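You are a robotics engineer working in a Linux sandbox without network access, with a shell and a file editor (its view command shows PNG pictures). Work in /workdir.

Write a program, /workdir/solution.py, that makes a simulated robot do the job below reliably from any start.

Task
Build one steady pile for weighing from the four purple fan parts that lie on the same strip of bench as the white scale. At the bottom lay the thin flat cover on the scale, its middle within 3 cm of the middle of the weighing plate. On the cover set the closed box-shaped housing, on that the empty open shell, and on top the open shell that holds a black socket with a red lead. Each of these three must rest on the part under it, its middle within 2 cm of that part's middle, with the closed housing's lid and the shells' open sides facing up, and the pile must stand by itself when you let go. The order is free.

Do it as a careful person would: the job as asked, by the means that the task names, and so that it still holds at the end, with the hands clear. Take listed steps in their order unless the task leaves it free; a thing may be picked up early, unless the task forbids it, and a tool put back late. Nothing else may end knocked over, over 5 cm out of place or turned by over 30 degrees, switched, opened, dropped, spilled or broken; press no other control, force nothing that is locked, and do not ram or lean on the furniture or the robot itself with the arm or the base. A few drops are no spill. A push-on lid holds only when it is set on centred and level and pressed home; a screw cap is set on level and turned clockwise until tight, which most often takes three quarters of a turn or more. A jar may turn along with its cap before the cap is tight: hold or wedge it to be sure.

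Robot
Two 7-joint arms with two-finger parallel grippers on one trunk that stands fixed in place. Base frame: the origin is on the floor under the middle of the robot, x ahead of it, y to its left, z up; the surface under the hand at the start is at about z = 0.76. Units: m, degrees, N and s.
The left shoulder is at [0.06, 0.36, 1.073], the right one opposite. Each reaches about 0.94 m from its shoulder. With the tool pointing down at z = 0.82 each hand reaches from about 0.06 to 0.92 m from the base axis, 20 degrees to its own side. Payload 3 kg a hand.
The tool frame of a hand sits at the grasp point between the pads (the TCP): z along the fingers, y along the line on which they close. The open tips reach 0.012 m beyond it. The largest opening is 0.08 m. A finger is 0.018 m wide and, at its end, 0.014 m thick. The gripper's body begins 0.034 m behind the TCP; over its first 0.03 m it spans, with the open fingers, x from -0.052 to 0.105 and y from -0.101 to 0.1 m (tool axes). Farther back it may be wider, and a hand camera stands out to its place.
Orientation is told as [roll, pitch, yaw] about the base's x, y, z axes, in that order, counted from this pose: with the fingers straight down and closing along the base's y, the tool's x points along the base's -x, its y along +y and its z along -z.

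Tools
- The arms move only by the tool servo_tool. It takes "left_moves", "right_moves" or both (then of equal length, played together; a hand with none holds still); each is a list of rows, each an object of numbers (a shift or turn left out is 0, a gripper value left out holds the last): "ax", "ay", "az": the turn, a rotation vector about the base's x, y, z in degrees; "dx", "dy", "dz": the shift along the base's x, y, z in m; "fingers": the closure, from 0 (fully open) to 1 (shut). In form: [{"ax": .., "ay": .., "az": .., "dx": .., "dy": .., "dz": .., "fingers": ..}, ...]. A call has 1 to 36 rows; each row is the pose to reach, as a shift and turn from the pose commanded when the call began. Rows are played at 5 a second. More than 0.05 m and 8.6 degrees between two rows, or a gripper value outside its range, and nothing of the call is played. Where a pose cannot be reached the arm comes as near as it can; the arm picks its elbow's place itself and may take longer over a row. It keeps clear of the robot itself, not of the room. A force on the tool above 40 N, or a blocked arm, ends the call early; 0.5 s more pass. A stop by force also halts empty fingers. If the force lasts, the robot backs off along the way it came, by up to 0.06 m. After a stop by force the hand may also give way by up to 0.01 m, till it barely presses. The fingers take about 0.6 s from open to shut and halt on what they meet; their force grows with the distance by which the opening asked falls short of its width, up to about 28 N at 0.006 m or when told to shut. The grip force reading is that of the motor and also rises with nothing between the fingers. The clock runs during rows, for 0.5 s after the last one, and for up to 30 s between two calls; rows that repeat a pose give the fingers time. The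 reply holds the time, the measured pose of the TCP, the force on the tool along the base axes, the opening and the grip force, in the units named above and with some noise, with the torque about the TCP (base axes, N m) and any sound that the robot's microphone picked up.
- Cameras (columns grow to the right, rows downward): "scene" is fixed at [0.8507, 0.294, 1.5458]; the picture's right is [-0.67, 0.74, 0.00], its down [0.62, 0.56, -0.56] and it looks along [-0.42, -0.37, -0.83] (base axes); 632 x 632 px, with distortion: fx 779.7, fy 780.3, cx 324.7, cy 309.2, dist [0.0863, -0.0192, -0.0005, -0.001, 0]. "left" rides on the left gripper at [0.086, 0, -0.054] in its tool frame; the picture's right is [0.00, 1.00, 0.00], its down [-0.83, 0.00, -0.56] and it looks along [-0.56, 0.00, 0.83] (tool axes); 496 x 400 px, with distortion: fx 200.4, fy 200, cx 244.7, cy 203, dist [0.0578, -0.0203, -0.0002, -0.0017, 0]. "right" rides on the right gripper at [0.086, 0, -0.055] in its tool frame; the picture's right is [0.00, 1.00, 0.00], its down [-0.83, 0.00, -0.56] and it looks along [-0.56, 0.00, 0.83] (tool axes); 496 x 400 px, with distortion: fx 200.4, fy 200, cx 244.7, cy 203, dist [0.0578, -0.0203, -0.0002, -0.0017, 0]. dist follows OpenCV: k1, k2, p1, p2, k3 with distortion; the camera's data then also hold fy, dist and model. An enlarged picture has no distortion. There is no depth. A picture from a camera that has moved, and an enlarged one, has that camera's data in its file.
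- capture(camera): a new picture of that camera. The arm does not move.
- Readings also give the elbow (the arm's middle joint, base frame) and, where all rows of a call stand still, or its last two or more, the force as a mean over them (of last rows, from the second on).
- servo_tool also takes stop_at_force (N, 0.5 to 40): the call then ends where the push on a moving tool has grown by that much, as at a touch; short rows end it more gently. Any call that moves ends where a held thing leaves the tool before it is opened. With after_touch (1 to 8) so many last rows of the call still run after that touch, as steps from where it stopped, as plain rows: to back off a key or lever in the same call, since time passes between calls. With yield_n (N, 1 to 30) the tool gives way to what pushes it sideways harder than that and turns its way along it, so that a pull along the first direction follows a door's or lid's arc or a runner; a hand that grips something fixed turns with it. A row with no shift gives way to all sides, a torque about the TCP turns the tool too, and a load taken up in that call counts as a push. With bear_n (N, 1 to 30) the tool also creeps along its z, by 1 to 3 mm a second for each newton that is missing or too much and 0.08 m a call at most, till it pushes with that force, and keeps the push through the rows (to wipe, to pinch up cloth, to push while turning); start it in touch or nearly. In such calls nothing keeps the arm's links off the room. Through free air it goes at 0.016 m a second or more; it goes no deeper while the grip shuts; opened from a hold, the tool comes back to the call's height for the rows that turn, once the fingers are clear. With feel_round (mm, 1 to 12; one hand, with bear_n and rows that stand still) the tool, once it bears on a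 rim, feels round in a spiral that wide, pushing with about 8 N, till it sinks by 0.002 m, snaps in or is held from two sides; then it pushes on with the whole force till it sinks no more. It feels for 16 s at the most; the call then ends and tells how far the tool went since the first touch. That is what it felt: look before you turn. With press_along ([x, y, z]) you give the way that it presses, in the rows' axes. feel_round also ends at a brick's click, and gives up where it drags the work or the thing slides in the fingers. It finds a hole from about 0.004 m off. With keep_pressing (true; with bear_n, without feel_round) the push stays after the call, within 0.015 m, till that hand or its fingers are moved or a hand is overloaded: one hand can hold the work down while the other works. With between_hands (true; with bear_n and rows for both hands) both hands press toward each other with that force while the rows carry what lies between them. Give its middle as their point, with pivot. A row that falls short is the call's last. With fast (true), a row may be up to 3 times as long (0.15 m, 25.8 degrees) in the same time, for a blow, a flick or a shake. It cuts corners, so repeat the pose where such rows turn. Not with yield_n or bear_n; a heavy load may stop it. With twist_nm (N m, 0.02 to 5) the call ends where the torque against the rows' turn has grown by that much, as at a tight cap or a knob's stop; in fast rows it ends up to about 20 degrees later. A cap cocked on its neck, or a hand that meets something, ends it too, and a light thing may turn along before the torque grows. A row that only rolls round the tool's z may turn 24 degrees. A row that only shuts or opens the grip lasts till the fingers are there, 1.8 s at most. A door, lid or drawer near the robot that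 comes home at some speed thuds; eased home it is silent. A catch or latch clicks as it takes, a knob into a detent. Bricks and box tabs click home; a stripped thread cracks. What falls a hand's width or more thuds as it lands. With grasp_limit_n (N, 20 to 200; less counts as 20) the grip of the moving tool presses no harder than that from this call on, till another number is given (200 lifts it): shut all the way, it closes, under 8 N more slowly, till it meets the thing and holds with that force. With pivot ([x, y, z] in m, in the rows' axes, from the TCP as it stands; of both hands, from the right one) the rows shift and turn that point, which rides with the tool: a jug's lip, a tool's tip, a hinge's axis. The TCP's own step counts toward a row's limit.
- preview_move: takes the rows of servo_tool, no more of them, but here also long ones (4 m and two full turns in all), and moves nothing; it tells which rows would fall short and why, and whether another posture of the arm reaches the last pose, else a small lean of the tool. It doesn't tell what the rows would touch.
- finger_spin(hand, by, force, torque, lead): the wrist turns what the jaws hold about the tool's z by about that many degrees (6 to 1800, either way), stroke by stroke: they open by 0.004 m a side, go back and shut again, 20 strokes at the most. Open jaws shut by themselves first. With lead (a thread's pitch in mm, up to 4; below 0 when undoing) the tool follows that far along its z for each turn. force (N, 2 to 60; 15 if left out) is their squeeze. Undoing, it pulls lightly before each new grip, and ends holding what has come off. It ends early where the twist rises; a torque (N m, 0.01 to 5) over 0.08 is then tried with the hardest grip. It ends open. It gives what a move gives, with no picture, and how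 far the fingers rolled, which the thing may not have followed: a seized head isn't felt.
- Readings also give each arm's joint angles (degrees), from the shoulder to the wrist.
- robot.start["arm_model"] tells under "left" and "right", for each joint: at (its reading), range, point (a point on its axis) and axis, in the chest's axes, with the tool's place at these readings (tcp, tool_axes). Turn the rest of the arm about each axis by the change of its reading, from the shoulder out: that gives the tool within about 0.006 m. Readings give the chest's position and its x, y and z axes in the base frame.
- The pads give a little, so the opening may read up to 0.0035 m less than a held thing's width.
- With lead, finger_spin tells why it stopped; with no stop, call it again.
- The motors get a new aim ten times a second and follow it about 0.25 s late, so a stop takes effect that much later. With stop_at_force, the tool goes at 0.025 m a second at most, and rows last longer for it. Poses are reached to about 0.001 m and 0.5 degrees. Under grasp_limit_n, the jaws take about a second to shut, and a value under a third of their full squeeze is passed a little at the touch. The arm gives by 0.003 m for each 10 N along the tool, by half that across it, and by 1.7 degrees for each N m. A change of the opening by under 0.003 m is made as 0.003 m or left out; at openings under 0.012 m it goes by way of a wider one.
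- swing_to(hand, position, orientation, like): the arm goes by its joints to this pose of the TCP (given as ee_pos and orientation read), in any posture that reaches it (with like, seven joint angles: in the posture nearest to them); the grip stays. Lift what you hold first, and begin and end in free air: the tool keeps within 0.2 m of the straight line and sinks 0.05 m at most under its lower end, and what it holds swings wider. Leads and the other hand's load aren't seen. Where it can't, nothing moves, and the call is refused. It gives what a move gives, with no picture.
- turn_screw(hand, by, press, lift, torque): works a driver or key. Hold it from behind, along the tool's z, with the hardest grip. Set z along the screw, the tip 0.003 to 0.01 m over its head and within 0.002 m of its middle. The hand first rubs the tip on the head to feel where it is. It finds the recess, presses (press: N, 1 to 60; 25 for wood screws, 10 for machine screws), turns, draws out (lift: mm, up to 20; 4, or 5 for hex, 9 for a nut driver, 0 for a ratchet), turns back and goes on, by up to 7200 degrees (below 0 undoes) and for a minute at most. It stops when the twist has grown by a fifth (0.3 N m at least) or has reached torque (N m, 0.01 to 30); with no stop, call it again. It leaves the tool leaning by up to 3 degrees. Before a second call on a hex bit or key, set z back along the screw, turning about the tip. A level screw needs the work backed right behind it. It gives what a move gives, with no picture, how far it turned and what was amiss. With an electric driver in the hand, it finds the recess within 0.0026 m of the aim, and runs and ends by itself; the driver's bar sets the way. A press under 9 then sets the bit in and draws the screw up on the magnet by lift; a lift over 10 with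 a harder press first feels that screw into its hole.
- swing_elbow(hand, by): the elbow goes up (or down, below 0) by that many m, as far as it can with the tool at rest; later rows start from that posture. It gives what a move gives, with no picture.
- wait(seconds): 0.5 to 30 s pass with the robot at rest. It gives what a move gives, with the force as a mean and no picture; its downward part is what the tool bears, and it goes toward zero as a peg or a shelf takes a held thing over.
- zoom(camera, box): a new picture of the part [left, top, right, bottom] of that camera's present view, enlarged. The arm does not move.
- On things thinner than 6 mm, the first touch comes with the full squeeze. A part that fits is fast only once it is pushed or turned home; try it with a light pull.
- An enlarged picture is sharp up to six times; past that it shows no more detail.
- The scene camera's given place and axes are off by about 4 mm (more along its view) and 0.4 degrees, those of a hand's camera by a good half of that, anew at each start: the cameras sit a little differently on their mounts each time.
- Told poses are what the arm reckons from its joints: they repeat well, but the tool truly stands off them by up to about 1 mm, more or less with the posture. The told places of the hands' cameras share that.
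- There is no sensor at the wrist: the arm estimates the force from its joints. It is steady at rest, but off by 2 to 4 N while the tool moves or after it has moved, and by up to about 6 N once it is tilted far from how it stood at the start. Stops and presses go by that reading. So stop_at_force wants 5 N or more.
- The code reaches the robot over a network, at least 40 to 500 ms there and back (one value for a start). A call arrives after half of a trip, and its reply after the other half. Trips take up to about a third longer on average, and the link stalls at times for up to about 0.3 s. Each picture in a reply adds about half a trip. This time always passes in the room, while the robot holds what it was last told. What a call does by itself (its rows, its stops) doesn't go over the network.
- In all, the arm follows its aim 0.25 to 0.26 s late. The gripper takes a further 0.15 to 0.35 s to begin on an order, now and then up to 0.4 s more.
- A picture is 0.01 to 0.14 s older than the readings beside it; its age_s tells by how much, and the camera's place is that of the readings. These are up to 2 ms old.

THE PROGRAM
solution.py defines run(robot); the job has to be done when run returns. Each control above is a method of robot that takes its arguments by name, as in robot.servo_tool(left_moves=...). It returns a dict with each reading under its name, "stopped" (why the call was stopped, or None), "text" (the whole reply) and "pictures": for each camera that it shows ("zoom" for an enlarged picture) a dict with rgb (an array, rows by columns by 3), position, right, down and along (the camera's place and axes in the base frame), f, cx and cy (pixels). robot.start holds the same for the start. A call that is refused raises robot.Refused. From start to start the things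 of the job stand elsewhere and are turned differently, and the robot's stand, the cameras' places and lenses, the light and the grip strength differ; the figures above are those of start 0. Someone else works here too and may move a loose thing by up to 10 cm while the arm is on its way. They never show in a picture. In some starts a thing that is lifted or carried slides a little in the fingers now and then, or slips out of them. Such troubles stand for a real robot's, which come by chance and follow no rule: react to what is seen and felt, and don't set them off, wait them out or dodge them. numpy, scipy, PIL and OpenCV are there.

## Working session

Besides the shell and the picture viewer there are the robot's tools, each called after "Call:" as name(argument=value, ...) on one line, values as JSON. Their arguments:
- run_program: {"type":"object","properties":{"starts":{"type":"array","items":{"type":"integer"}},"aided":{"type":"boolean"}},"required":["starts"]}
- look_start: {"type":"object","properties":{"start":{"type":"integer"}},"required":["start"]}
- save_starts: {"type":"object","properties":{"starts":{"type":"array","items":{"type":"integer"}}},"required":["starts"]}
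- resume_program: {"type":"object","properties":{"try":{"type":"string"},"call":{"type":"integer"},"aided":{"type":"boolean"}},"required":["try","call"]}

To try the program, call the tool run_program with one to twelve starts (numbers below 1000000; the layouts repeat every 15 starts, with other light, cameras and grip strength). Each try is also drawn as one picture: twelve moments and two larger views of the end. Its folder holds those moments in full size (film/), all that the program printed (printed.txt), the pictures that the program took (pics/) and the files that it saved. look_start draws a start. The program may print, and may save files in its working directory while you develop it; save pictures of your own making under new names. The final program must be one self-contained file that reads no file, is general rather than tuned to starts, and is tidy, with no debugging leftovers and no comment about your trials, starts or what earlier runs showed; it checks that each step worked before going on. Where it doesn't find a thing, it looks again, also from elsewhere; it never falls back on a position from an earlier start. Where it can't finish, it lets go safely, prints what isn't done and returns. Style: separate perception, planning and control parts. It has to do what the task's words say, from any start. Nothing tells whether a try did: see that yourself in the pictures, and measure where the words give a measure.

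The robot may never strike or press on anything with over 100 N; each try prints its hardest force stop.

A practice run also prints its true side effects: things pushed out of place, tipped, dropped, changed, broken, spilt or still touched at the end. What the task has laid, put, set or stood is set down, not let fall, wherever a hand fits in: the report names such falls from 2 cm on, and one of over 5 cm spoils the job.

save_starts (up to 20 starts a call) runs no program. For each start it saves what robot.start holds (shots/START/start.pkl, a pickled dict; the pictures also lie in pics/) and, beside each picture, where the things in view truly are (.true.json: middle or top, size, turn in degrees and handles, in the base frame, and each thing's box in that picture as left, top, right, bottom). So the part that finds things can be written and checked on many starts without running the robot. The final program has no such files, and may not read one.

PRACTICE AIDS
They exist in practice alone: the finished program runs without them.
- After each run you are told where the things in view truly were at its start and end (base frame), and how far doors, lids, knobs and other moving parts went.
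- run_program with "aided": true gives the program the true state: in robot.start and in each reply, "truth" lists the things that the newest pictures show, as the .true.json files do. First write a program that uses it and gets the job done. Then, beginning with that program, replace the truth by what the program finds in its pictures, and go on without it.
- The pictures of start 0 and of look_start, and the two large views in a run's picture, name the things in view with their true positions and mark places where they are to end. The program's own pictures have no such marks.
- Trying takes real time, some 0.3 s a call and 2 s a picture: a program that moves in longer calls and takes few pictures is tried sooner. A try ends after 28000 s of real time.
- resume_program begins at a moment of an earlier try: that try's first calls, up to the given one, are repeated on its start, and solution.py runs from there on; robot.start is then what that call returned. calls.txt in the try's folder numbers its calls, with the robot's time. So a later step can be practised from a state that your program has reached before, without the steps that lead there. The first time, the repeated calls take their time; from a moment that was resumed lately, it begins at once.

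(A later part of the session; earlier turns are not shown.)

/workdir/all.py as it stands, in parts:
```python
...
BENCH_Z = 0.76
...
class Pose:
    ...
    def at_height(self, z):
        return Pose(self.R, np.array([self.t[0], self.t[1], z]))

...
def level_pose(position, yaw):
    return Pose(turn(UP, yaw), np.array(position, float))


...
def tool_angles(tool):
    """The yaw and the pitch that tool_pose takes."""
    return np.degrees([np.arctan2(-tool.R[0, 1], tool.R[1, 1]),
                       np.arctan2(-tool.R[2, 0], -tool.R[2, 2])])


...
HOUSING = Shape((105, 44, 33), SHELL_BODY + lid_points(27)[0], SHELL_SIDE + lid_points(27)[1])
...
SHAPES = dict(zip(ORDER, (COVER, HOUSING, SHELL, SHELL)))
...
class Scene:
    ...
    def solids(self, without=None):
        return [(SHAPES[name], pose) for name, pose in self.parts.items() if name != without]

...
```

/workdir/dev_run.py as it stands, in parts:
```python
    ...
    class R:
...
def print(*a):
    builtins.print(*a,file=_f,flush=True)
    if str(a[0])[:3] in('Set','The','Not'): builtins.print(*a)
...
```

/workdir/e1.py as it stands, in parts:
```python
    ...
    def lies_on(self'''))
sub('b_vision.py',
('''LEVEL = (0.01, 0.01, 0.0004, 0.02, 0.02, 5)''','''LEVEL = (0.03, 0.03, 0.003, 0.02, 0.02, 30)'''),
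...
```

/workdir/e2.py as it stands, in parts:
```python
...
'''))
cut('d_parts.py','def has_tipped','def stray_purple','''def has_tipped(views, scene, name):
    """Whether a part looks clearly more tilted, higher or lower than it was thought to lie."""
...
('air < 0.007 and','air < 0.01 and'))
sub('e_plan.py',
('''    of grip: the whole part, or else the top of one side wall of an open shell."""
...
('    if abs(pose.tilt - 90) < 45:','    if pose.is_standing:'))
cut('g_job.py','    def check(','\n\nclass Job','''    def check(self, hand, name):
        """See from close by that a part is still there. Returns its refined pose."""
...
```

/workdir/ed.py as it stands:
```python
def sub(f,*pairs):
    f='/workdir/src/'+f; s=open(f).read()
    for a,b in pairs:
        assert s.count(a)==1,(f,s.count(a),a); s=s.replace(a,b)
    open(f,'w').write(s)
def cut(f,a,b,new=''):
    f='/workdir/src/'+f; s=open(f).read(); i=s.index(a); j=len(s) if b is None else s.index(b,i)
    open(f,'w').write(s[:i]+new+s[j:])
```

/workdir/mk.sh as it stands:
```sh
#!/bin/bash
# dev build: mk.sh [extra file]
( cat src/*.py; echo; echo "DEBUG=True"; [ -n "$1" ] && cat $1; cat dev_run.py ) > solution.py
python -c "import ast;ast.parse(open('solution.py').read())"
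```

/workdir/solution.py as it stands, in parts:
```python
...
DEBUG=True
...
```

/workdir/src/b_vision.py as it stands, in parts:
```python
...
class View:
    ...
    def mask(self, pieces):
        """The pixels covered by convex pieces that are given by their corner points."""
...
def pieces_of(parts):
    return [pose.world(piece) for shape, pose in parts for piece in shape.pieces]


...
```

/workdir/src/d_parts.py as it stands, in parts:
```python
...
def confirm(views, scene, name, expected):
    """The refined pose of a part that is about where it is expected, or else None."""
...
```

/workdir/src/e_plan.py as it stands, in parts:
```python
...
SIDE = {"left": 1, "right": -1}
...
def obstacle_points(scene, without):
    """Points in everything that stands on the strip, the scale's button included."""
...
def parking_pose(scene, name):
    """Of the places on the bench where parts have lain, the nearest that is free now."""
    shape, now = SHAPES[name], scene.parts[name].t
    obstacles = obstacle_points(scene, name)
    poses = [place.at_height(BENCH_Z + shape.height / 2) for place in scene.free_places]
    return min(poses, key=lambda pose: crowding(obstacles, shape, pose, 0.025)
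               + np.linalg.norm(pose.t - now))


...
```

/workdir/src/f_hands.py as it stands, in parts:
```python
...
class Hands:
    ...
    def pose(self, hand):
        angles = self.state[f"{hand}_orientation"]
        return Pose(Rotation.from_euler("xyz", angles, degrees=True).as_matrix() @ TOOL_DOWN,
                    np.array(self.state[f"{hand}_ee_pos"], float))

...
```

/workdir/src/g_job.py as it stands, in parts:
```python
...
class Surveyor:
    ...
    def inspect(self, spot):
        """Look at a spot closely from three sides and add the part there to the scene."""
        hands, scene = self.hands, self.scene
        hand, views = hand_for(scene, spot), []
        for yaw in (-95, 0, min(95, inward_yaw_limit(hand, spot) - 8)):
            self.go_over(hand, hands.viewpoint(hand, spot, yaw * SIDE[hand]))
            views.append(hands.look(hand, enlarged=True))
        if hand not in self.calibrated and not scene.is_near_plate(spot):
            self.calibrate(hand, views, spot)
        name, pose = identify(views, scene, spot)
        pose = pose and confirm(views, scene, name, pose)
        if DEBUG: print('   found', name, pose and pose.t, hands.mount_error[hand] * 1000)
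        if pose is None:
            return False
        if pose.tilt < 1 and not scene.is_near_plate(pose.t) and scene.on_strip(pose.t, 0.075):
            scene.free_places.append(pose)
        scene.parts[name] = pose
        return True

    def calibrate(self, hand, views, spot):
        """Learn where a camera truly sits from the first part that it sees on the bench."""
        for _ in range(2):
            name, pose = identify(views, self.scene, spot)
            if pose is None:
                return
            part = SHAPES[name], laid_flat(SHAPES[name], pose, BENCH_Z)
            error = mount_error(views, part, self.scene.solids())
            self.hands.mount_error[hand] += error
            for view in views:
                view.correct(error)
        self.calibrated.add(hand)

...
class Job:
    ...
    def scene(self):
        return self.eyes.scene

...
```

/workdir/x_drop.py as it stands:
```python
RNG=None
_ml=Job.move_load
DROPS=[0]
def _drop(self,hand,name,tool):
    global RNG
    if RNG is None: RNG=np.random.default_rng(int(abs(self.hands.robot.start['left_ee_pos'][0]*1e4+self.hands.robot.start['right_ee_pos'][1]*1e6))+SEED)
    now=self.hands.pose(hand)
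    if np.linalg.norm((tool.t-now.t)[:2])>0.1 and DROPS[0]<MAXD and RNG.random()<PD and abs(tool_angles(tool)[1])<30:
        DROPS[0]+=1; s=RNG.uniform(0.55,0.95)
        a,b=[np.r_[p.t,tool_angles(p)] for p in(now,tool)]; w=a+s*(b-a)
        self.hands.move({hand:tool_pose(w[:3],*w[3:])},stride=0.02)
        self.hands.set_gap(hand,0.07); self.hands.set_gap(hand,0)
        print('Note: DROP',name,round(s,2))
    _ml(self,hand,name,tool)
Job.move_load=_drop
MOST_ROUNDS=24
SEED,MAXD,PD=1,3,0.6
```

```bash
cd /workdir; for s in 6 14 0; do echo == $s; grep -h "posture\|short\|laid\|grip at\|found" runs/019_start$s/dbg.txt | cut -c1-150; python - <<E
import re
L=[l for l in open('runs/019_start$s/moves.txt')]
for h in 'lr':
    J=[list(map(int,re.findall(r'\[([-\d ]+)\]',l)[-1].split())) for l in L if l.split()[1]==h]
    print(h,'j1',[j[0] for j in J][::2]); print('  max j7',max(j[6] for j in J))
E
done; grep -n " 0.77[0-9]*\]" runs/019_start*/moves.txt | cut -c1-150 | head -40
```

```text
== 6
   found wired shell [ 0.535 -0.26   0.774] [1.317 0.545 3.087]
   found cover [0.496 0.15  0.763] [ 0.124 -0.708  1.09 ]
   found housing [ 0.635 -0.17   0.777] [1.317 0.545 3.087]
   found empty shell [0.634 0.17  0.773] [ 0.124 -0.708  1.09 ]
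   grip at [0.496 0.145 0.773] [-5.584  0.642 10.333]
   laid [-0.516  0.129 -0.233]
   grip at [ 0.634 -0.174  0.775] [ 4.923  1.15  -2.   ]
   laid [0.114 0.353 0.374]
   grip at [0.635 0.165 0.775] [4.456 0.463 1.301]
   laid [ 0.554 -1.251  0.507]
   grip at [ 0.535 -0.264  0.774] [-4.55   0.071  0.883]
   laid [1.252 0.677 0.233]
l j1 [14, 6, 17, 20, 10, 12, 43, 49, 46, 44, 44, 48, 36, 36, 27, 25, 15, 17, 17, 16, 45, 45, 38, 39]
  max j7 117
r j1 [10, 0, 1, 1, 20, 17, 17, 23, 26, 25, 25, 26, 26, 26, 13, 13, 6, 7, 7, 5, 25, 25, 21]
  max j7 113
== 14
   found wired shell [ 0.537 -0.31   0.774] [-0.608 -0.488  4.031]
   found cover [0.506 0.18  0.763] [-1.771  0.254  5.914]
   found housing [ 0.636 -0.221  0.777] [-0.608 -0.488  4.031]
   found empty shell [0.635 0.12  0.773] [-1.771  0.254  5.914]
   grip at [0.506 0.174 0.773] [-5.513 -0.105 10.208]
   laid [ 0.931 -0.59   0.002]
   grip at [ 0.635 -0.225  0.775] [ 4.569  0.297 -1.665]
   laid [ 0.501 -0.295 10.865]
   grip at [0.635 0.114 0.775] [ 5.321 -0.138  1.404]
   laid [0.535 0.198 0.424]
   grip at [ 0.536 -0.315  0.775] [-4.576 -0.461  1.743]
   laid [0.684 0.533 0.333]
l j1 [11, 6, 12, 14, 8, 10, 38, 37, 36, 35, 35, 38, 34, 34, 23, 22, 12, 13, 14, 12, 41, 41, 33, 31]
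  max j7 118
r j1 [13, -1, -2, -2, 16, 12, 12, 18, 20, 20, 19, 20, 21, 21, 8, 8, 3, 3, 4, 2, 22, 22, 16]
  max j7 112
== 0
   found wired shell [ 0.534 -0.261  0.774] [ 0.107 -0.984  4.862]
   found cover [0.54  0.234 0.763] [-0.442  2.199 -0.421]
   found housing [ 0.634 -0.171  0.777] [ 0.107 -0.984  4.862]
   found empty shell [0.634 0.169 0.774] [-0.442  2.199 -0.421]
   grip at [0.54  0.23  0.774] [-5.623 -0.209 10.745]
   laid [ 0.704 -0.6   -0.354]
   grip at [ 0.635 -0.177  0.775] [ 5.532 -0.602 -1.284]
   laid [ 0.238 -0.71  14.484]
   grip at [0.634 0.165 0.775] [ 4.766 -0.103  1.509]
   laid [0.687 0.082 0.491]
   grip at [ 0.534 -0.266  0.775] [-5.33  -0.218  1.398]
   laid [ 0.154  1.133 17.83 ]
l j1 [12, 4, 9, 15, 9, 12, 42, 40, 36, 34, 34, 38, 36, 36, 26, 25, 15, 17, 16, 16, 45, 45, 38, 36]
  max j7 116
r j1 [12, 2, 2, 2, 21, 18, 18, 24, 27, 25, 25, 26, 25, 26, 14, 13, 7, 7, 8, 5, 24, 24, 21]
  max j7 112
runs/019_start0/moves.txt:33:131.8 l 10 [0.5409, 0.231, 0.7726] [-3.4, -0.4, 1.3] 0.0639 0.1 [ 34  28 -16 135  22  20  89] stopped in row 8 (left hand
runs/019_start0/moves.txt:34:133.2 l 4 [0.5412, 0.2308, 0.7726] [-2.1, -0.3, 1.4] 0.0639 0.0 [ 34  28 -16 135  22  20  89] stopped in row 2 (left hand
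runs/019_start0/moves.txt:35:134.4 l 2 [0.5405, 0.2301, 0.7737] [-1.6, 0.7, 2.0] 0.0639 0.1 [ 34  28 -16 135  22  20  90] 
runs/019_start0/moves.txt:36:137.3 l 2 [0.5405, 0.2302, 0.7736] [-1.3, 0.8, 2.3] 0.0425 28.0 [ 34  28 -16 135  22  20  89] 
runs/019_start0/moves.txt:51:172.2 r 16 [0.6346, -0.177, 0.7753] [1.5, 0.6, -1.0] 0.0639 0.1 [ 25  37  -7 114   8  30 102] 
runs/019_start0/moves.txt:52:174.9 r 2 [0.6342, -0.1773, 0.7753] [0.6, -1.3, -2.7] 0.0431 27.8 [ 24  37  -6 114   8  29 102] 
runs/019_start0/moves.txt:67:209.4 l 14 [0.6343, 0.1645, 0.7751] [-1.0, 0.6, 2.0] 0.0639 0.1 [ 16  37   2 113  -3  30 -69] 
runs/019_start0/moves.txt:68:212.5 l 2 [0.6343, 0.1645, 0.7751] [-1.1, 0.6, 2.0] 0.0431 27.7 [ 16  37   2 113  -2  30 -69] 
runs/019_start0/moves.txt:83:247.8 r 14 [0.5342, -0.2656, 0.7749] [1.5, -0.8, -0.9] 0.0639 0.1 [  8  25   3 139  -4  16 -76] 
runs/019_start0/moves.txt:84:250.8 r 2 [0.5342, -0.2655, 0.775] [1.5, -0.8, -1.2] 0.0431 27.8 [  8  25   3 139  -4  16 -76] 
runs/019_start14/moves.txt:33:124.9 l 10 [0.505, 0.1751, 0.772] [-0.1, -0.2, -0.3] 0.064 0.0 [ 35  25 -10 139  14  17 102] stopped in row 9 (left hand
runs/019_start14/moves.txt:34:126.0 l 4 [0.5051, 0.1752, 0.772] [-0.3, 0.3, -0.3] 0.064 0.0 [ 35  25 -10 139  14  17 102] stopped in row 2 (left hand)
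runs/019_start14/moves.txt:35:127.0 l 2 [0.5057, 0.1741, 0.7732] [-0.2, 0.7, -0.4] 0.064 0.0 [ 35  25 -10 138  14  17 102] 
runs/019_start14/moves.txt:36:129.3 l 2 [0.5056, 0.1741, 0.7732] [-0.3, 0.7, -0.3] 0.0424 32.9 [ 35  25 -10 138  14  17 102] 
runs/019_start14/moves.txt:51:160.7 r 16 [0.635, -0.2253, 0.7749] [-0.1, 0.9, -0.3] 0.064 0.0 [ 19  36  -6 117   7  28  98] 
runs/019_start14/moves.txt:52:163.0 r 2 [0.6351, -0.2252, 0.775] [-0.2, 1.0, -0.3] 0.0431 32.6 [ 19  36  -6 117   7  28  98] 
runs/019_start14/moves.txt:67:193.5 l 14 [0.6346, 0.1139, 0.7749] [0.8, -0.2, 0.8] 0.064 0.0 [ 14  40   9 109 -11  32 -59] 
runs/019_start14/moves.txt:68:196.0 l 2 [0.6347, 0.114, 0.775] [0.8, 0.1, 0.5] 0.0431 33.1 [ 14  40   9 109 -11  32 -59] 
runs/019_start14/moves.txt:83:227.5 r 14 [0.536, -0.3149, 0.7753] [0.7, 1.8, 0.2] 0.064 0.1 [  4  24   1 140  -3  17 -82] 
runs/019_start14/moves.txt:84:230.2 r 2 [0.5362, -0.3154, 0.7754] [0.0, 0.4, 0.8] 0.0431 33.4 [  3  24   2 140  -3  17 -82] 
runs/019_start6/moves.txt:33:126.7 l 10 [0.4964, 0.1445, 0.7722] [0.1, -0.6, 1.4] 0.064 0.0 [ 44  26 -15 137  21  18 101] stopped in row 8 (left hand)
runs/019_start6/moves.txt:34:127.9 l 4 [0.4962, 0.1447, 0.7723] [0.3, -0.5, 0.4] 0.064 0.0 [ 44  26 -15 137  21  18 101] stopped in row 2 (left hand):
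runs/019_start6/moves.txt:35:129.0 l 2 [0.496, 0.1446, 0.7733] [0.1, -0.1, -0.4] 0.064 0.0 [ 44  26 -15 138  21  18 101] 
runs/019_start6/moves.txt:36:131.4 l 2 [0.496, 0.1446, 0.7732] [0.1, -0.2, -0.4] 0.0424 34.1 [ 44  26 -15 137  21  18 101] 
runs/019_start6/moves.txt:51:163.5 r 16 [0.6336, -0.1744, 0.7746] [1.6, -1.6, -0.3] 0.064 0.1 [ 25  37  -7 114   8  30 103] 
runs/019_start6/moves.txt:52:165.9 r 2 [0.6338, -0.1744, 0.7748] [1.6, -1.6, -0.4] 0.0429 34.0 [ 25  37  -7 114   8  30 103] 
runs/019_start6/moves.txt:67:198.2 l 13 [0.6346, 0.1653, 0.7748] [1.4, -0.3, 1.3] 0.064 0.1 [ 17  37   2 113  -2  29 -70] 
runs/019_start6/moves.txt:68:200.2 l 2 [0.6346, 0.1652, 0.775] [1.7, -0.2, 1.1] 0.0432 33.9 [ 17  37   2 113  -2  29 -70] 
runs/019_start6/moves.txt:83:232.9 r 14 [0.5352, -0.2636, 0.7744] [0.4, -1.1, -0.8] 0.064 0.0 [  7  25   3 138  -5  17 -75] 
runs/019_start6/moves.txt:84:235.4 r 2 [0.5351, -0.2636, 0.7742] [0.5, -1.2, -0.9] 0.0432 33.8 [  7  25   3 138  -5  17 -75] 
```

View /workdir/runs/019_start0/film.png

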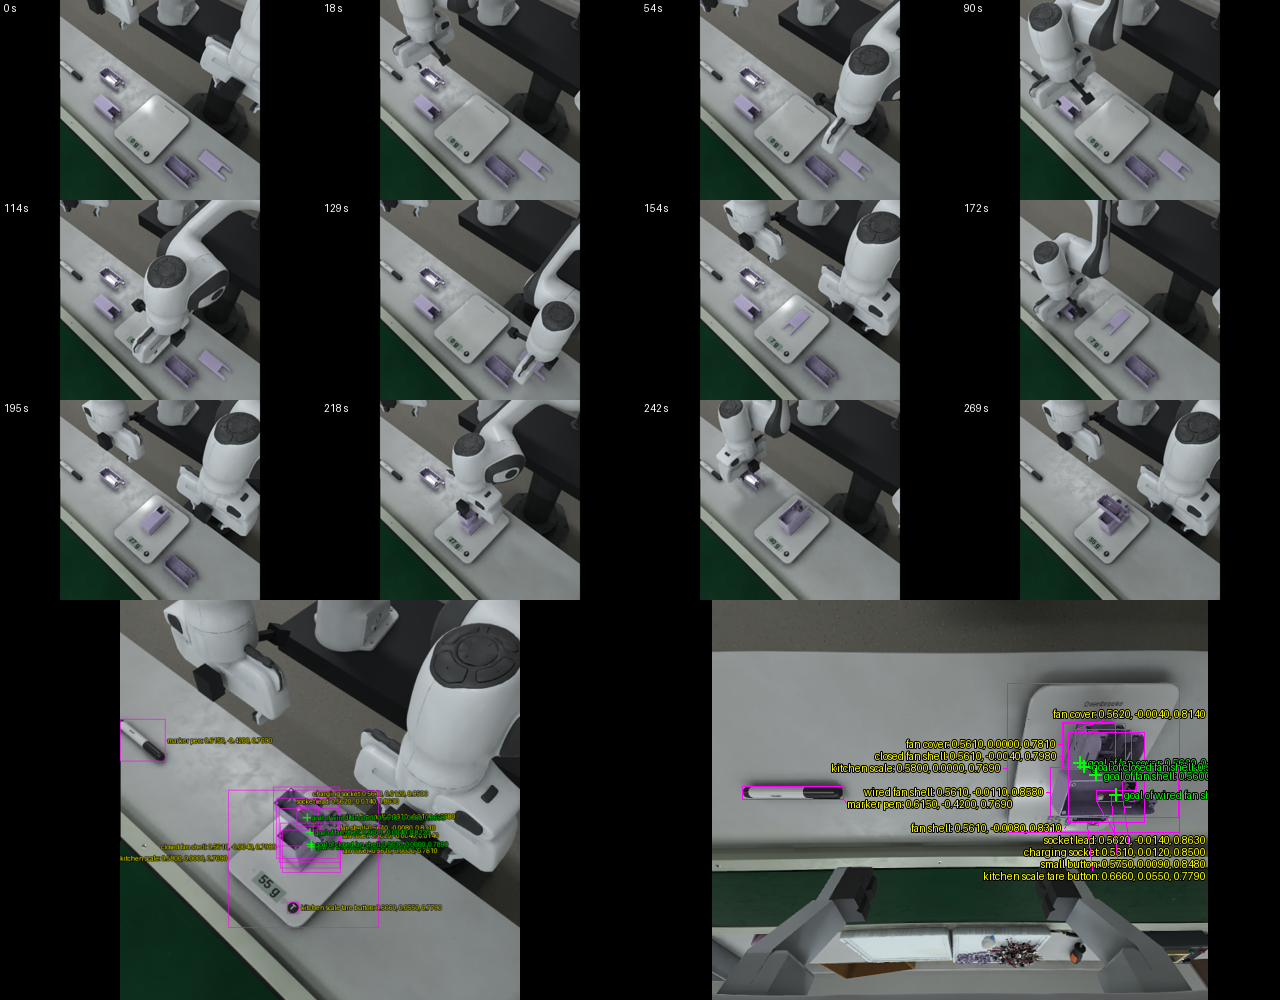

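```bash
cd /workdir; sed -i 's/SEED,MAXD,PD=.*/SEED,MAXD,PD=2,3,0.6/' x_drop.py; ./mk.sh x_drop.py
```

```text
(no output)
```

Call:
run_program(starts=[15,17,18,19,23,24], aided=true)

```text
start 15: the program ran to its end; ended at 345 s after 154 calls; force stops 0; side effects: none; picture: runs/020_start15/film.png
truly, at the start (base frame, m): fan cover middle [0.541, 0.235, 0.763], turned 90.0 degrees; kitchen scale pan top [0.562, 0.0, 0.778], turned 90.0 degrees; closed fan shell middle [0.635, -0.17, 0.774], turned 90.0 degrees; fan shell middle [0.635, 0.17, 0.774], turned 90.0 degrees; fan cover middle [0.635, -0.172, 0.79], turned 90.0 degrees; wired fan shell middle [0.535, -0.26, 0.774], turned 90.0 degrees; belt direction switch middle [0.634, 0.462, 0.827], turned to 0.0 degrees (shut 0.0, open 60.0); belt speed dial middle [0.564, 0.465, 0.827], turned to 0.0 degrees (shut -60.0, open 60.0); belt mains switch middle [0.634, 0.528, 0.827], turned to 60.0 degrees (shut 0.0, open 60.0); socket lead middle [0.536, -0.262, 0.779], turned to -80.0 degrees (shut 0.0, open 105.0); charging socket middle [0.535, -0.237, 0.766], turned 90.0 degrees; small button middle [0.549, -0.241, 0.764], turned 90.0 degrees; belt stop button middle [0.568, 0.575, 0.825], slid to -0.0 (shut 0.0, open 0.004); kitchen scale tare button middle [0.666, 0.055, 0.779], slid to -0.0 (shut 0.0, open 0.002); kitchen scale middle [0.58, 0.0, 0.769], turned 90.0 degrees; marker pen middle [0.615, -0.42, 0.769], turned 90.0 degrees
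truly, at the end (base frame, m): fan cover middle [0.569, 0.007, 0.781], turned -1.0 degrees; kitchen scale pan top [0.562, 0.0, 0.778], turned 90.0 degrees; closed fan shell middle [0.566, 0.001, 0.798], turned 180.0 degrees; fan shell middle [0.567, 0.0, 0.831], turned -180.0 degrees; fan cover middle [0.567, 0.001, 0.815], turned 180.0 degrees; wired fan shell middle [0.566, -0.001, 0.858], turned 91.0 degrees; charging socket middle [0.566, 0.023, 0.851], turned 91.0 degrees; small button middle [0.58, 0.019, 0.849], turned 91.0 degrees; socket lead middle [0.567, -0.004, 0.862], turned to -84.1 degrees (shut 0.0, open 105.0); kitchen scale tare button middle [0.666, 0.055, 0.779], slid to -0.0 (shut 0.0, open 0.002); kitchen scale middle [0.58, 0.0, 0.769], turned 90.0 degrees; belt speed dial middle [0.564, 0.465, 0.827], turned to 0.0 degrees (shut -60.0, open 60.0); marker pen middle [0.615, -0.42, 0.769], turned 90.0 degrees; belt direction switch middle [0.634, 0.462, 0.827], turned to 0.0 degrees (shut 0.0, open 60.0); belt mains switch middle [0.634, 0.528, 0.827], turned to 60.0 degrees (shut 0.0, open 60.0)
truly, parts that move: belt direction switch turns from 0 (shut) to 60 (open) degrees: 0 at the start, 0 to 0 on the way, 0 at the end; belt speed dial turns from -60 (shut) to 60 (open) degrees: 0 at the start, 0 to 0 on the way, 0 at the end; belt mains switch turns from 0 (shut) to 60 (open) degrees: 60 at the start, 60 to 60 on the way, 60 at the end; socket lead turns from 0 (shut) to 105 (open) degrees: -80 at the start, -84.1 to -80 on the way, -84.1 at the end; belt stop button slides from 0 (shut) to 4 (open) mm: -0 at the start, -0 to -0 on the way, -0 at the end; kitchen scale tare button slides from 0 (shut) to 2 (open) mm: -0 at the start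, -0 to -0 on the way, -0 at the end
Note: DROP housing 0.75
Setback: the housing slipped out of the fingers
Note: DROP wired shell 0.64
Setback: the wired shell slipped out of the fingers
The pile stands on the scale.

start 17: the program ran to its end; ended at 493 s after 222 calls; force stops 0; side effects: none; picture: runs/020_start17/film.png
truly, at the start (base frame, m): fan cover middle [0.562, 0.143, 0.763], turned 90.0 degrees; kitchen scale pan top [0.662, -0.05, 0.778], turned 90.0 degrees; closed fan shell middle [0.735, -0.22, 0.774], turned 90.0 degrees; fan shell middle [0.735, 0.12, 0.774], turned 90.0 degrees; fan cover middle [0.735, -0.221, 0.79], turned 90.0 degrees; wired fan shell middle [0.635, -0.31, 0.774], turned 90.0 degrees; socket lead middle [0.636, -0.312, 0.779], turned to -80.0 degrees (shut 0.0, open 105.0); belt speed dial middle [0.664, 0.415, 0.827], turned to 0.0 degrees (shut -60.0, open 60.0); charging socket middle [0.635, -0.286, 0.766], turned 90.0 degrees; small button middle [0.649, -0.29, 0.764], turned 90.0 degrees; belt direction switch middle [0.734, 0.412, 0.827], turned to 0.0 degrees (shut 0.0, open 60.0); belt mains switch middle [0.734, 0.478, 0.827], turned to 60.0 degrees (shut 0.0, open 60.0); kitchen scale tare button middle [0.766, 0.005, 0.779], slid to -0.0 (shut 0.0, open 0.002); kitchen scale middle [0.68, -0.05, 0.769], turned 90.0 degrees; belt stop button middle [0.668, 0.525, 0.825], slid to -0.0 (shut 0.0, open 0.004); marker pen middle [0.715, -0.47, 0.769], turned 90.0 degrees
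truly, at the end (base frame, m): fan cover middle [0.665, -0.054, 0.781], turned 1.0 degrees; kitchen scale pan top [0.662, -0.05, 0.778], turned 90.0 degrees; closed fan shell middle [0.665, -0.052, 0.798], turned -178.0 degrees; fan shell middle [0.664, -0.052, 0.831], turned 3.0 degrees; fan cover middle [0.666, -0.052, 0.815], turned -178.0 degrees; wired fan shell middle [0.664, -0.054, 0.858], turned 93.0 degrees; charging socket middle [0.662, -0.03, 0.851], turned 93.0 degrees; socket lead middle [0.664, -0.056, 0.863], turned to -80.1 degrees (shut 0.0, open 105.0); small button middle [0.676, -0.033, 0.849], turned 93.0 degrees; kitchen scale tare button middle [0.766, 0.005, 0.779], slid to -0.0 (shut 0.0, open 0.002); kitchen scale middle [0.68, -0.05, 0.769], turned 90.0 degrees; belt speed dial middle [0.664, 0.415, 0.827], turned to 0.0 degrees (shut -60.0, open 60.0); marker pen middle [0.715, -0.47, 0.769], turned 90.0 degrees; belt direction switch middle [0.734, 0.412, 0.827], turned to 0.0 degrees (shut 0.0, open 60.0); belt mains switch middle [0.734, 0.478, 0.827], turned to 60.0 degrees (shut 0.0, open 60.0); belt stop button middle [0.668, 0.525, 0.825], slid to -0.0 (shut 0.0, open 0.004)
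truly, parts that move: socket lead turns from 0 (shut) to 105 (open) degrees: -80 at the start, -80.1 to -80 on the way, -80.1 at the end; belt speed dial turns from -60 (shut) to 60 (open) degrees: 0 at the start, 0 to 0 on the way, 0 at the end; belt direction switch turns from 0 (shut) to 60 (open) degrees: 0 at the start, 0 to 0 on the way, 0 at the end; belt mains switch turns from 0 (shut) to 60 (open) degrees: 60 at the start, 60 to 60 on the way, 60 at the end; kitchen scale tare button slides from 0 (shut) to 2 (open) mm: -0 at the start, -0 to -0 on the way, -0 at the end; belt stop button slides from 0 (shut) to 4 (open) mm: -0 at the start, -0 to -0 on the way, -0 at the end; belt start button slides from 0 (shut) to 4 (open) mm: -0 at the start, -0 to -0 on the way, -0 at the end
Note: DROP cover 0.73
Setback: the cover slipped out of the fingers
Note: DROP housing 0.77
Setback: the housing slipped out of the fingers
Note: DROP empty shell 0.88
Setback: the empty shell slipped out of the fingers
The pile stands on the scale.

start 18: the program ran to its end; ended at 435 s after 203 calls; force stops 0; side effects: none; picture: runs/020_start18/film.png
truly, at the start (base frame, m): fan cover middle [0.663, 0.137, 0.763], turned 90.0 degrees; kitchen scale pan top [0.662, -0.1, 0.778], turned 90.0 degrees; closed fan shell middle [0.735, -0.27, 0.774], turned 90.0 degrees; fan shell middle [0.735, 0.07, 0.774], turned 90.0 degrees; fan cover middle [0.735, -0.271, 0.79], turned 90.0 degrees; wired fan shell middle [0.635, -0.36, 0.774], turned 90.0 degrees; socket lead middle [0.636, -0.362, 0.779], turned to -80.0 degrees (shut 0.0, open 105.0); charging socket middle [0.635, -0.336, 0.766], turned 90.0 degrees; small button middle [0.649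, -0.34, 0.764], turned 90.0 degrees; belt speed dial middle [0.664, 0.365, 0.827], turned to 0.0 degrees (shut -60.0, open 60.0); belt direction switch middle [0.734, 0.362, 0.827], turned to 0.0 degrees (shut 0.0, open 60.0); kitchen scale tare button middle [0.766, -0.045, 0.779], slid to -0.0 (shut 0.0, open 0.002); belt mains switch middle [0.734, 0.428, 0.827], turned to 60.0 degrees (shut 0.0, open 60.0); kitchen scale middle [0.68, -0.1, 0.769], turned 90.0 degrees; marker pen middle [0.715, -0.52, 0.769], turned 90.0 degrees; belt stop button middle [0.668, 0.475, 0.825], slid to -0.0 (shut 0.0, open 0.004)
truly, at the end (base frame, m): fan cover middle [0.662, -0.1, 0.781], turned 0.0 degrees; kitchen scale pan top [0.662, -0.1, 0.778], turned 90.0 degrees; closed fan shell middle [0.663, -0.099, 0.798], turned 180.0 degrees; fan shell middle [0.664, -0.099, 0.831], turned 180.0 degrees; fan cover middle [0.665, -0.099, 0.814], turned 180.0 degrees; wired fan shell middle [0.667, -0.099, 0.858], turned 89.0 degrees; charging socket middle [0.668, -0.075, 0.85], turned 89.0 degrees; small button middle [0.681, -0.08, 0.848], turned 89.0 degrees; socket lead middle [0.668, -0.101, 0.863], turned to -80.1 degrees (shut 0.0, open 105.0); kitchen scale tare button middle [0.766, -0.045, 0.779], slid to -0.0 (shut 0.0, open 0.002); kitchen scale middle [0.68, -0.1, 0.769], turned 90.0 degrees; belt speed dial middle [0.664, 0.365, 0.827], turned to 0.0 degrees (shut -60.0, open 60.0); marker pen middle [0.715, -0.52, 0.769], turned 90.0 degrees; belt direction switch middle [0.734, 0.362, 0.827], turned to 0.0 degrees (shut 0.0, open 60.0); belt mains switch middle [0.734, 0.428, 0.827], turned to 60.0 degrees (shut 0.0, open 60.0)
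truly, parts that move: socket lead turns from 0 (shut) to 105 (open) degrees: -80 at the start, -80.1 to -80 on the way, -80.1 at the end; belt speed dial turns from -60 (shut) to 60 (open) degrees: 0 at the start, 0 to 0 on the way, 0 at the end; belt direction switch turns from 0 (shut) to 60 (open) degrees: 0 at the start, 0 to 0 on the way, 0 at the end; kitchen scale tare button slides from 0 (shut) to 2 (open) mm: -0 at the start, -0 to -0 on the way, -0 at the end; belt mains switch turns from 0 (shut) to 60 (open) degrees: 60 at the start, 60 to 60 on the way, 60 at the end; belt stop button slides from 0 (shut) to 4 (open) mm: -0 at the start, -0 to -0 on the way, -0 at the end; belt start button slides from 0 (shut) to 4 (open) mm: -0 at the start, -0 to -0 on the way, -0 at the end
Note: DROP cover 0.56
Setback: the cover slipped out of the fingers
Note: DROP cover 0.85
Setback: the cover slipped out of the fingers
Note: DROP housing 0.66
Setback: the housing slipped out of the fingers
The pile stands on the scale.

start 19: the program ran to its end; ended at 394 s after 156 calls; force stops 0; side effects: none; picture: runs/020_start19/film.png
truly, at the start (base frame, m): fan cover middle [0.597, 0.13, 0.763], turned 90.0 degrees; kitchen scale pan top [0.612, -0.05, 0.778], turned 90.0 degrees; closed fan shell middle [0.685, -0.22, 0.774], turned 90.0 degrees; fan shell middle [0.685, 0.12, 0.774], turned 90.0 degrees; fan cover middle [0.685, -0.222, 0.79], turned 90.0 degrees; wired fan shell middle [0.585, -0.31, 0.774], turned 90.0 degrees; socket lead middle [0.586, -0.312, 0.779], turned to -80.0 degrees (shut 0.0, open 105.0); charging socket middle [0.585, -0.287, 0.766], turned 90.0 degrees; small button middle [0.599, -0.291, 0.764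], turned 90.0 degrees; belt speed dial middle [0.614, 0.415, 0.827], turned to 0.0 degrees (shut -60.0, open 60.0); marker pen middle [0.665, -0.47, 0.769], turned 90.0 degrees; kitchen scale tare button middle [0.716, 0.005, 0.779], slid to -0.0 (shut 0.0, open 0.002); kitchen scale middle [0.63, -0.05, 0.769], turned 90.0 degrees; belt direction switch middle [0.684, 0.412, 0.827], turned to 0.0 degrees (shut 0.0, open 60.0); belt mains switch middle [0.684, 0.478, 0.827], turned to 60.0 degrees (shut 0.0, open 60.0); belt stop button middle [0.618, 0.525, 0.825], slid to -0.0 (shut 0.0, open 0.004)
truly, at the end (base frame, m): fan cover middle [0.616, -0.052, 0.781], turned -1.0 degrees; kitchen scale pan top [0.612, -0.05, 0.778], turned 90.0 degrees; closed fan shell middle [0.615, -0.053, 0.798], turned 178.0 degrees; fan shell middle [0.613, -0.053, 0.831], turned 179.0 degrees; fan cover middle [0.616, -0.054, 0.814], turned 178.0 degrees; wired fan shell middle [0.614, -0.055, 0.858], turned 89.0 degrees; charging socket middle [0.614, -0.031, 0.85], turned 89.0 degrees; socket lead middle [0.615, -0.058, 0.861], turned to -85.0 degrees (shut 0.0, open 105.0); small button middle [0.628, -0.036, 0.848], turned 89.0 degrees; kitchen scale tare button middle [0.716, 0.005, 0.779], slid to -0.0 (shut 0.0, open 0.002); kitchen scale middle [0.63, -0.05, 0.769], turned 90.0 degrees; belt speed dial middle [0.614, 0.415, 0.827], turned to 0.0 degrees (shut -60.0, open 60.0); marker pen middle [0.665, -0.47, 0.769], turned 90.0 degrees; belt direction switch middle [0.684, 0.412, 0.827], turned to 0.0 degrees (shut 0.0, open 60.0); belt mains switch middle [0.684, 0.478, 0.827], turned to 60.0 degrees (shut 0.0, open 60.0); belt stop button middle [0.618, 0.525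, 0.825], slid to -0.0 (shut 0.0, open 0.004)
truly, parts that move: socket lead turns from 0 (shut) to 105 (open) degrees: -80 at the start, -85 to -80 on the way, -85 at the end; belt speed dial turns from -60 (shut) to 60 (open) degrees: 0 at the start, 0 to 0 on the way, 0 at the end; kitchen scale tare button slides from 0 (shut) to 2 (open) mm: -0 at the start, -0 to -0 on the way, -0 at the end; belt direction switch turns from 0 (shut) to 60 (open) degrees: 0 at the start, 0 to 0 on the way, 0 at the end; belt mains switch turns from 0 (shut) to 60 (open) degrees: 60 at the start, 60 to 60 on the way, 60 at the end; belt stop button slides from 0 (shut) to 4 (open) mm: -0 at the start, -0 to -0 on the way, -0 at the end; belt start button slides from 0 (shut) to 4 (open) mm: -0 at the start, -0 to -0 on the way, -0 at the end
Note: DROP empty shell 0.66
Setback: the empty shell slipped out of the fingers
Note: DROP wired shell 0.7
Setback: the wired shell slipped out of the fingers
The pile stands on the scale.

start 23: the program ran to its end; ended at 242 s after 104 calls; force stops 0; side effects: none; picture: runs/020_start23/film.png
truly, at the start (base frame, m): fan cover middle [0.605, 0.179, 0.763], turned 90.0 degrees; kitchen scale pan top [0.612, -0.05, 0.778], turned 90.0 degrees; closed fan shell middle [0.685, -0.22, 0.774], turned 90.0 degrees; fan shell middle [0.685, 0.12, 0.774], turned 90.0 degrees; fan cover middle [0.685, -0.222, 0.79], turned 90.0 degrees; wired fan shell middle [0.585, -0.31, 0.774], turned 90.0 degrees; socket lead middle [0.586, -0.312, 0.779], turned to -80.0 degrees (shut 0.0, open 105.0); charging socket middle [0.585, -0.287, 0.766], turned 90.0 degrees; small button middle [0.599, -0.291, 0.764], turned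 90.0 degrees; belt speed dial middle [0.614, 0.415, 0.827], turned to 0.0 degrees (shut -60.0, open 60.0); marker pen middle [0.665, -0.47, 0.769], turned 90.0 degrees; belt direction switch middle [0.684, 0.412, 0.827], turned to 0.0 degrees (shut 0.0, open 60.0); kitchen scale middle [0.63, -0.05, 0.769], turned 90.0 degrees; belt mains switch middle [0.684, 0.478, 0.827], turned to 60.0 degrees (shut 0.0, open 60.0); belt stop button middle [0.618, 0.525, 0.825], slid to -0.0 (shut 0.0, open 0.004); kitchen scale tare button middle [0.716, 0.005, 0.779], slid to -0.0 (shut 0.0, open 0.002)
truly, at the end (base frame, m): fan cover middle [0.611, -0.05, 0.781], turned 0.0 degrees; kitchen scale pan top [0.612, -0.05, 0.778], turned 90.0 degrees; closed fan shell middle [0.61, -0.051, 0.798], turned 180.0 degrees; fan shell middle [0.608, -0.051, 0.831], turned 180.0 degrees; fan cover middle [0.611, -0.051, 0.814], turned 180.0 degrees; wired fan shell middle [0.607, -0.051, 0.858], turned 89.0 degrees; charging socket middle [0.608, -0.028, 0.85], turned 89.0 degrees; socket lead middle [0.608, -0.054, 0.863], turned to -80.1 degrees (shut 0.0, open 105.0); small button middle [0.621, -0.032, 0.848], turned 89.0 degrees; kitchen scale tare button middle [0.716, 0.005, 0.779], slid to -0.0 (shut 0.0, open 0.002); kitchen scale middle [0.63, -0.05, 0.769], turned 90.0 degrees; belt speed dial middle [0.614, 0.415, 0.827], turned to 0.0 degrees (shut -60.0, open 60.0); marker pen middle [0.665, -0.47, 0.769], turned 90.0 degrees; belt direction switch middle [0.684, 0.412, 0.827], turned to 0.0 degrees (shut 0.0, open 60.0); belt mains switch middle [0.684, 0.478, 0.827], turned to 60.0 degrees (shut 0.0, open 60.0); belt stop button middle [0.618, 0.525, 0.825], slid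 to -0.0 (shut 0.0, open 0.004)
truly, parts that move: socket lead turns from 0 (shut) to 105 (open) degrees: -80 at the start, -80.1 to -80 on the way, -80.1 at the end; belt speed dial turns from -60 (shut) to 60 (open) degrees: 0 at the start, 0 to 0 on the way, 0 at the end; belt direction switch turns from 0 (shut) to 60 (open) degrees: 0 at the start, 0 to 0 on the way, 0 at the end; belt mains switch turns from 0 (shut) to 60 (open) degrees: 60 at the start, 60 to 60 on the way, 60 at the end; belt stop button slides from 0 (shut) to 4 (open) mm: -0 at the start, -0 to -0 on the way, -0 at the end; kitchen scale tare button slides from 0 (shut) to 2 (open) mm: -0 at the start, -0 to -0 on the way, -0 at the end; belt start button slides from 0 (shut) to 4 (open) mm: -0 at the start, -0 to -0 on the way, -0 at the end
The pile stands on the scale.

start 24: the program ran to its end; ended at 519 s after 236 calls; force stops 0; side effects: none; picture: runs/020_start24/film.png
truly, at the start (base frame, m): fan cover middle [0.584, 0.303, 0.763], turned 90.0 degrees; kitchen scale pan top [0.612, 0.0, 0.778], turned 90.0 degrees; closed fan shell middle [0.685, -0.17, 0.774], turned 90.0 degrees; fan shell middle [0.685, 0.17, 0.774], turned 90.0 degrees; fan cover middle [0.685, -0.172, 0.79], turned 90.0 degrees; wired fan shell middle [0.585, -0.26, 0.774], turned 90.0 degrees; belt speed dial middle [0.614, 0.465, 0.827], turned to 0.0 degrees (shut -60.0, open 60.0); belt direction switch middle [0.684, 0.462, 0.827], turned to 0.0 degrees (shut 0.0, open 60.0); belt mains switch middle [0.684, 0.528, 0.827], turned to 60.0 degrees (shut 0.0, open 60.0); belt stop button middle [0.618, 0.575, 0.825], slid to -0.0 (shut 0.0, open 0.004); socket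 lead middle [0.586, -0.262, 0.779], turned to -80.0 degrees (shut 0.0, open 105.0); charging socket middle [0.585, -0.237, 0.766], turned 90.0 degrees; small button middle [0.599, -0.241, 0.764], turned 90.0 degrees; belt start button middle [0.618, 0.625, 0.825], slid to -0.0 (shut 0.0, open 0.004); kitchen scale middle [0.63, 0.0, 0.769], turned 90.0 degrees; kitchen scale tare button middle [0.716, 0.055, 0.779], slid to -0.0 (shut 0.0, open 0.002)
truly, at the end (base frame, m): fan cover middle [0.615, -0.003, 0.781], turned 0.0 degrees; kitchen scale pan top [0.612, 0.0, 0.778], turned 90.0 degrees; closed fan shell middle [0.615, -0.001, 0.798], turned 180.0 degrees; fan shell middle [0.615, -0.001, 0.831], turned -180.0 degrees; fan cover middle [0.616, -0.001, 0.814], turned 180.0 degrees; wired fan shell middle [0.614, -0.001, 0.858], turned 90.0 degrees; charging socket middle [0.614, 0.023, 0.85], turned 90.0 degrees; small button middle [0.628, 0.019, 0.848], turned 90.0 degrees; socket lead middle [0.615, -0.003, 0.863], turned to -80.1 degrees (shut 0.0, open 105.0); kitchen scale tare button middle [0.716, 0.055, 0.779], slid to -0.0 (shut 0.0, open 0.002); kitchen scale middle [0.63, 0.0, 0.769], turned 90.0 degrees; belt speed dial middle [0.614, 0.465, 0.827], turned to 0.0 degrees (shut -60.0, open 60.0); marker pen middle [0.665, -0.42, 0.769], turned 90.0 degrees; belt direction switch middle [0.684, 0.462, 0.827], turned to 0.0 degrees (shut 0.0, open 60.0); belt mains switch middle [0.684, 0.528, 0.827], turned to 60.0 degrees (shut 0.0, open 60.0); belt stop button middle [0.618, 0.575, 0.825], slid to -0.0 (shut 0.0, open 0.004)
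truly, parts that move: belt speed dial turns from -60 (shut) to 60 (open) degrees: 0 at the start, 0 to 0 on the way, 0 at the end; belt direction switch turns from 0 (shut) to 60 (open) degrees: 0 at the start, 0 to 0 on the way, 0 at the end; belt mains switch turns from 0 (shut) to 60 (open) degrees: 60 at the start, 60 to 60 on the way, 60 at the end; belt stop button slides from 0 (shut) to 4 (open) mm: -0 at the start, -0 to -0 on the way, -0 at the end; socket lead turns from 0 (shut) to 105 (open) degrees: -80 at the start, -80.1 to -80 on the way, -80.1 at the end; belt start button slides from 0 (shut) to 4 (open) mm: -0 at the start, -0 to -0 on the way, -0 at the end; kitchen scale tare button slides from 0 (shut) to 2 (open) mm: -0 at the start, -0 to -0 on the way, -0 at the end
Note: DROP cover 0.93
Setback: the cover slipped out of the fingers
Note: DROP housing 0.71
Setback: the housing slipped out of the fingers
Setback: the empty shell is not where it was
Note: DROP empty shell 0.82
Setback: the empty shell slipped out of the fingers
The pile stands on the scale.
```

```bash
cd /workdir; cat > mkfinal.sh <<'E'
#!/bin/bash
cat src/*.py | grep -v '^ *if DEBUG' | python -c "
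import sys,re
s=re.sub(r'\n{4,}','\n\n\n',sys.stdin.read()); open('solution.py','w').write(s.rstrip()+'\n')"
python -c "import ast;ast.parse(open('solution.py').read())"
E
chmod +x mkfinal.sh; ./mkfinal.sh; awk 'length>100{print FILENAME":"FNR": "length": "$0}' solution.py; python -m pyflakes solution.py 2>&1 | head; python - <<'E'
import ast,re,collections
s=open('/workdir/solution.py').read()
t=ast.parse(s)
names=[n.name for n in ast.walk(t) if isinstance(n,(ast.FunctionDef,ast.ClassDef))]
for n in t.body:
    if isinstance(n,ast.Assign):
        names+=[x.id for tg in n.targets for x in ast.walk(tg) if isinstance(x,ast.Name)]
    if isinstance(n,(ast.Import,ast.ImportFrom)): names+=[(a.asname or a.name) for a in n.names]
print([n for n in names if len(re.findall(r'\b'+n+r'\b',s))<2])
for f in ast.walk(t):
    if isinstance(f,ast.FunctionDef):
        st={x.id for x in ast.walk(f) if isinstance(x,ast.Name) and isinstance(x.ctx,ast.Store)}|{a.arg for a in f.args.args}
        ld={x.id for x in ast.walk(f) if isinstance(x,ast.Name) and isinstance(x.ctx,ast.Load)}
        u=st-ld-{'_','self'}
        if u: print(f.name,u)
E
wc -l solution.py; grep -n "DEBUG\|print(" solution.py
```

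```text
solution.py:294: 101:         steep = np.clip((-rays @ self.axes[:, 2] / np.linalg.norm(rays, axis=2) - 0.48) / 0.08, 0, 1)
solution.py:574: 101:     clear = [view.seen & ~ndimage.binary_dilation(view.mask(pieces_of(scene.solids())), iterations=3)
solution.py:641: 104:     count = (top not in (None, "lid" if shape is HOUSING else "open")) + (bottom not in (None, "plain"))
solution.py:993: 102:         values = np.r_[goal.t - now.t, Rotation.from_matrix(goal.R @ now.R.T).as_rotvec(degrees=True)]
solution.py:1000: 102:         ends = {hand: np.array([np.r_[pose.t, tool_angles(pose)] for pose in (self.pose(hand), goal)])
python3.13: No module named pyflakes
['__matmul__']
1334 solution.py
1316:        print("Not done: " + (", ".join(f"laying the {name}" for name in left) or "the last check"))
1326:                print("The pile stands on the scale.")
1330:            print(f"Setback: {setback}")
```

```bash
cd /workdir; python - <<'E'
from ed import *
sub('b_vision.py',('''        steep = np.clip((-rays @ self.axes[:, 2] / np.linalg.norm(rays, axis=2) - 0.48) / 0.08, 0, 1)
''','''        downward = -rays @ self.axes[:, 2] / np.linalg.norm(rays, axis=2)
        steep = np.clip((downward - 0.48) / 0.08, 0, 1)
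'''))
sub('d_parts.py',('''    clear = [view.seen & ~ndimage.binary_dilation(view.mask(pieces_of(scene.solids())), iterations=3)
             for view in views]
''','''    known = pieces_of(scene.solids())
    clear = [view.seen & ~ndimage.binary_dilation(view.mask(known), iterations=3) for view in views]
'''),('''    count = (top not in (None, "lid" if shape is HOUSING else "open")) + (bottom not in (None, "plain"))
''','''    wanted_top = "lid" if shape is HOUSING else "open"
    count = (top not in (None, wanted_top)) + (bottom not in (None, "plain"))
'''))
sub('f_hands.py',('''        values = np.r_[goal.t - now.t, Rotation.from_matrix(goal.R @ now.R.T).as_rotvec(degrees=True)]
        row = dict(zip(("dx", "dy", "dz", "ax", "ay", "az"), values.tolist()))
''','''        spin = Rotation.from_matrix(goal.R @ now.R.T).as_rotvec(degrees=True)
        row = dict(zip(("dx", "dy", "dz", "ax", "ay", "az"), np.r_[goal.t - now.t, spin].tolist()))
'''),('''        ends = {hand: np.array([np.r_[pose.t, tool_angles(pose)] for pose in (self.pose(hand), goal)])
''','''        ends = {hand: [np.r_[pose.t, tool_angles(pose)] for pose in (self.pose(hand), goal)]
'''))
sub('e_plan.py',('''    """Of the places on the bench where parts have lain, the nearest that is free now."""
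    shape, now = SHAPES[name], scene.parts[name].t
    obstacles = obstacle_points(scene, name)
    poses = [place.at_height(BENCH_Z + shape.height / 2) for place in scene.free_places]
''','''    """Of the places on the bench where parts have lain, the nearest that is free now."""
    shape, now = SHAPES[name], scene.parts[name].t
    obstacles = obstacle_points(scene, name)
    beside_scale = [level_pose(scene.plate + (0, side * 0.19, 0), 90) for side in SIDE.values()]
    poses = [place.at_height(BENCH_Z + shape.height / 2)
             for place in scene.free_places or beside_scale]
'''))
sub('g_job.py',('''        """Learn where a camera truly sits from the first part that it sees on the bench."""
''','''        """Learn where a camera truly sits from a part that lay still through all its views."""
'''),('''            if pose is None:
                return
            part =''','''            if pose is None or not all(confirm([view], self.scene, name, pose) for view in views):
                return
            part ='''))
E
./mk.sh; cat dev.py | head -60
```

```text
import pickle,glob,numpy as np,cv2,sys,types
S=types.ModuleType('S'); sys.modules['S']=S; S.DEBUG=False
exec(compile(''.join(open(f).read() for f in sorted(glob.glob('src/*.py'))),'all.py','exec'),S.__dict__)
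open('all.py','w').write(''.join(open(f).read() for f in sorted(glob.glob('src/*.py'))))
from sheet import sheet,label
np.set_printoptions(precision=1,suppress=True,linewidth=160)
TN={'cover':'fan cover','housing':'closed fan shell','empty shell':'fan shell','wired shell':'wired fan shell'}
def tool(read,h): return S.Pose(S.Rotation.from_euler('xyz',read[h+'_orientation'],degrees=True).as_matrix()@S.TOOL_DOWN,np.array(read[h+'_ee_pos']))
def mkview(e,W):
    h=e['hand']; T=tool(e['read'],h)
    return S.View(e['pic'],W[h],[T.world(p) for p in S.gripper_outline(e['read'][h+'_finger_gap'])])
def tpose(e,n):
    t=e['truth'][TN[n]]; c=np.array(t['centre'],float); c[2]=t['foot_top_z'][0]+S.SHAPES[n].height/2
    return S.level_pose(c,t['yaw'])
def draw(v,parts,ev=False,k=1):
    g=np.clip(v.grey*1.2,0,255); im=np.dstack([g,g,g])
    if ev:
        im*=0.7; im[...,0]+=70*np.maximum(v.evidence,0); im[...,2]+=70*np.maximum(v.evidence,0); im[...,1]+=70*(1-np.abs(v.evidence))
    im=np.clip(im,0,255).astype('u1')
    im=cv2.resize(im,None,fx=k,fy=k)
    if parts:
      for _,uv,_ in [S.outline(v,p,[q for q in parts if q is not p]) for p in parts]:
        for p in uv: cv2.circle(im,tuple(np.round((p+0.5)*k-0.5).astype(int).tolist()),1,(255,255,0),-1)
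    return im
def load(run):
    L=pickle.load(open(run+'/log.pkl','rb')); W={e['hand']:S.white_point(e['pic']) for e in L[:2]}
    return L,W
def startviews(n):
    s=pickle.load(open(f'shots/{n}/start.pkl','rb'))
    return [mkview(dict(hand=h,read=s,pic=s['pictures'][h]),{h:S.white_point(s['pictures'][h])}) for h in('left','right')],s
def starttruth(n):
    import json; T={}
    for f in glob.glob(f'shots/{n}/pics/*.true.json'):
        j=json.load(open(f)); j=j if isinstance(j,list) else j['things']
        for t in j:
            if t['name']=='fan cover' and t['centre'][2]>0.78: continue
            T[t['name']]=t
    return T
def log(run): return pickle.load(open('runs/'+run+'/log.pkl','rb'))
def lv(e):
    v=mkview(e,{e['hand']:e['white']}); v.correct(e.get('mount',np.zeros(3))); return v
def lscene(e):
    s=e['scene']; return S.Scene(S.Pose(*s['scale']),S.Pose(*s['rail']),{n:S.Pose(*p) for n,p in s['parts'].items()})
def tdict(e):
    T={}; th=e['truth']; cl=[t for t in th if t['name']=='closed fan shell']
    for t in th:
        n=t['name']
        if n=='fan cover' and cl and np.linalg.norm(np.array(t['centre'])-cl[0]['centre'])<0.0185 and t['centre'][2]>cl[0]['centre'][2]: continue
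        T[n]=t
    return T
def tp(e,n): return tpose(dict(truth=tdict(e)),n)
```

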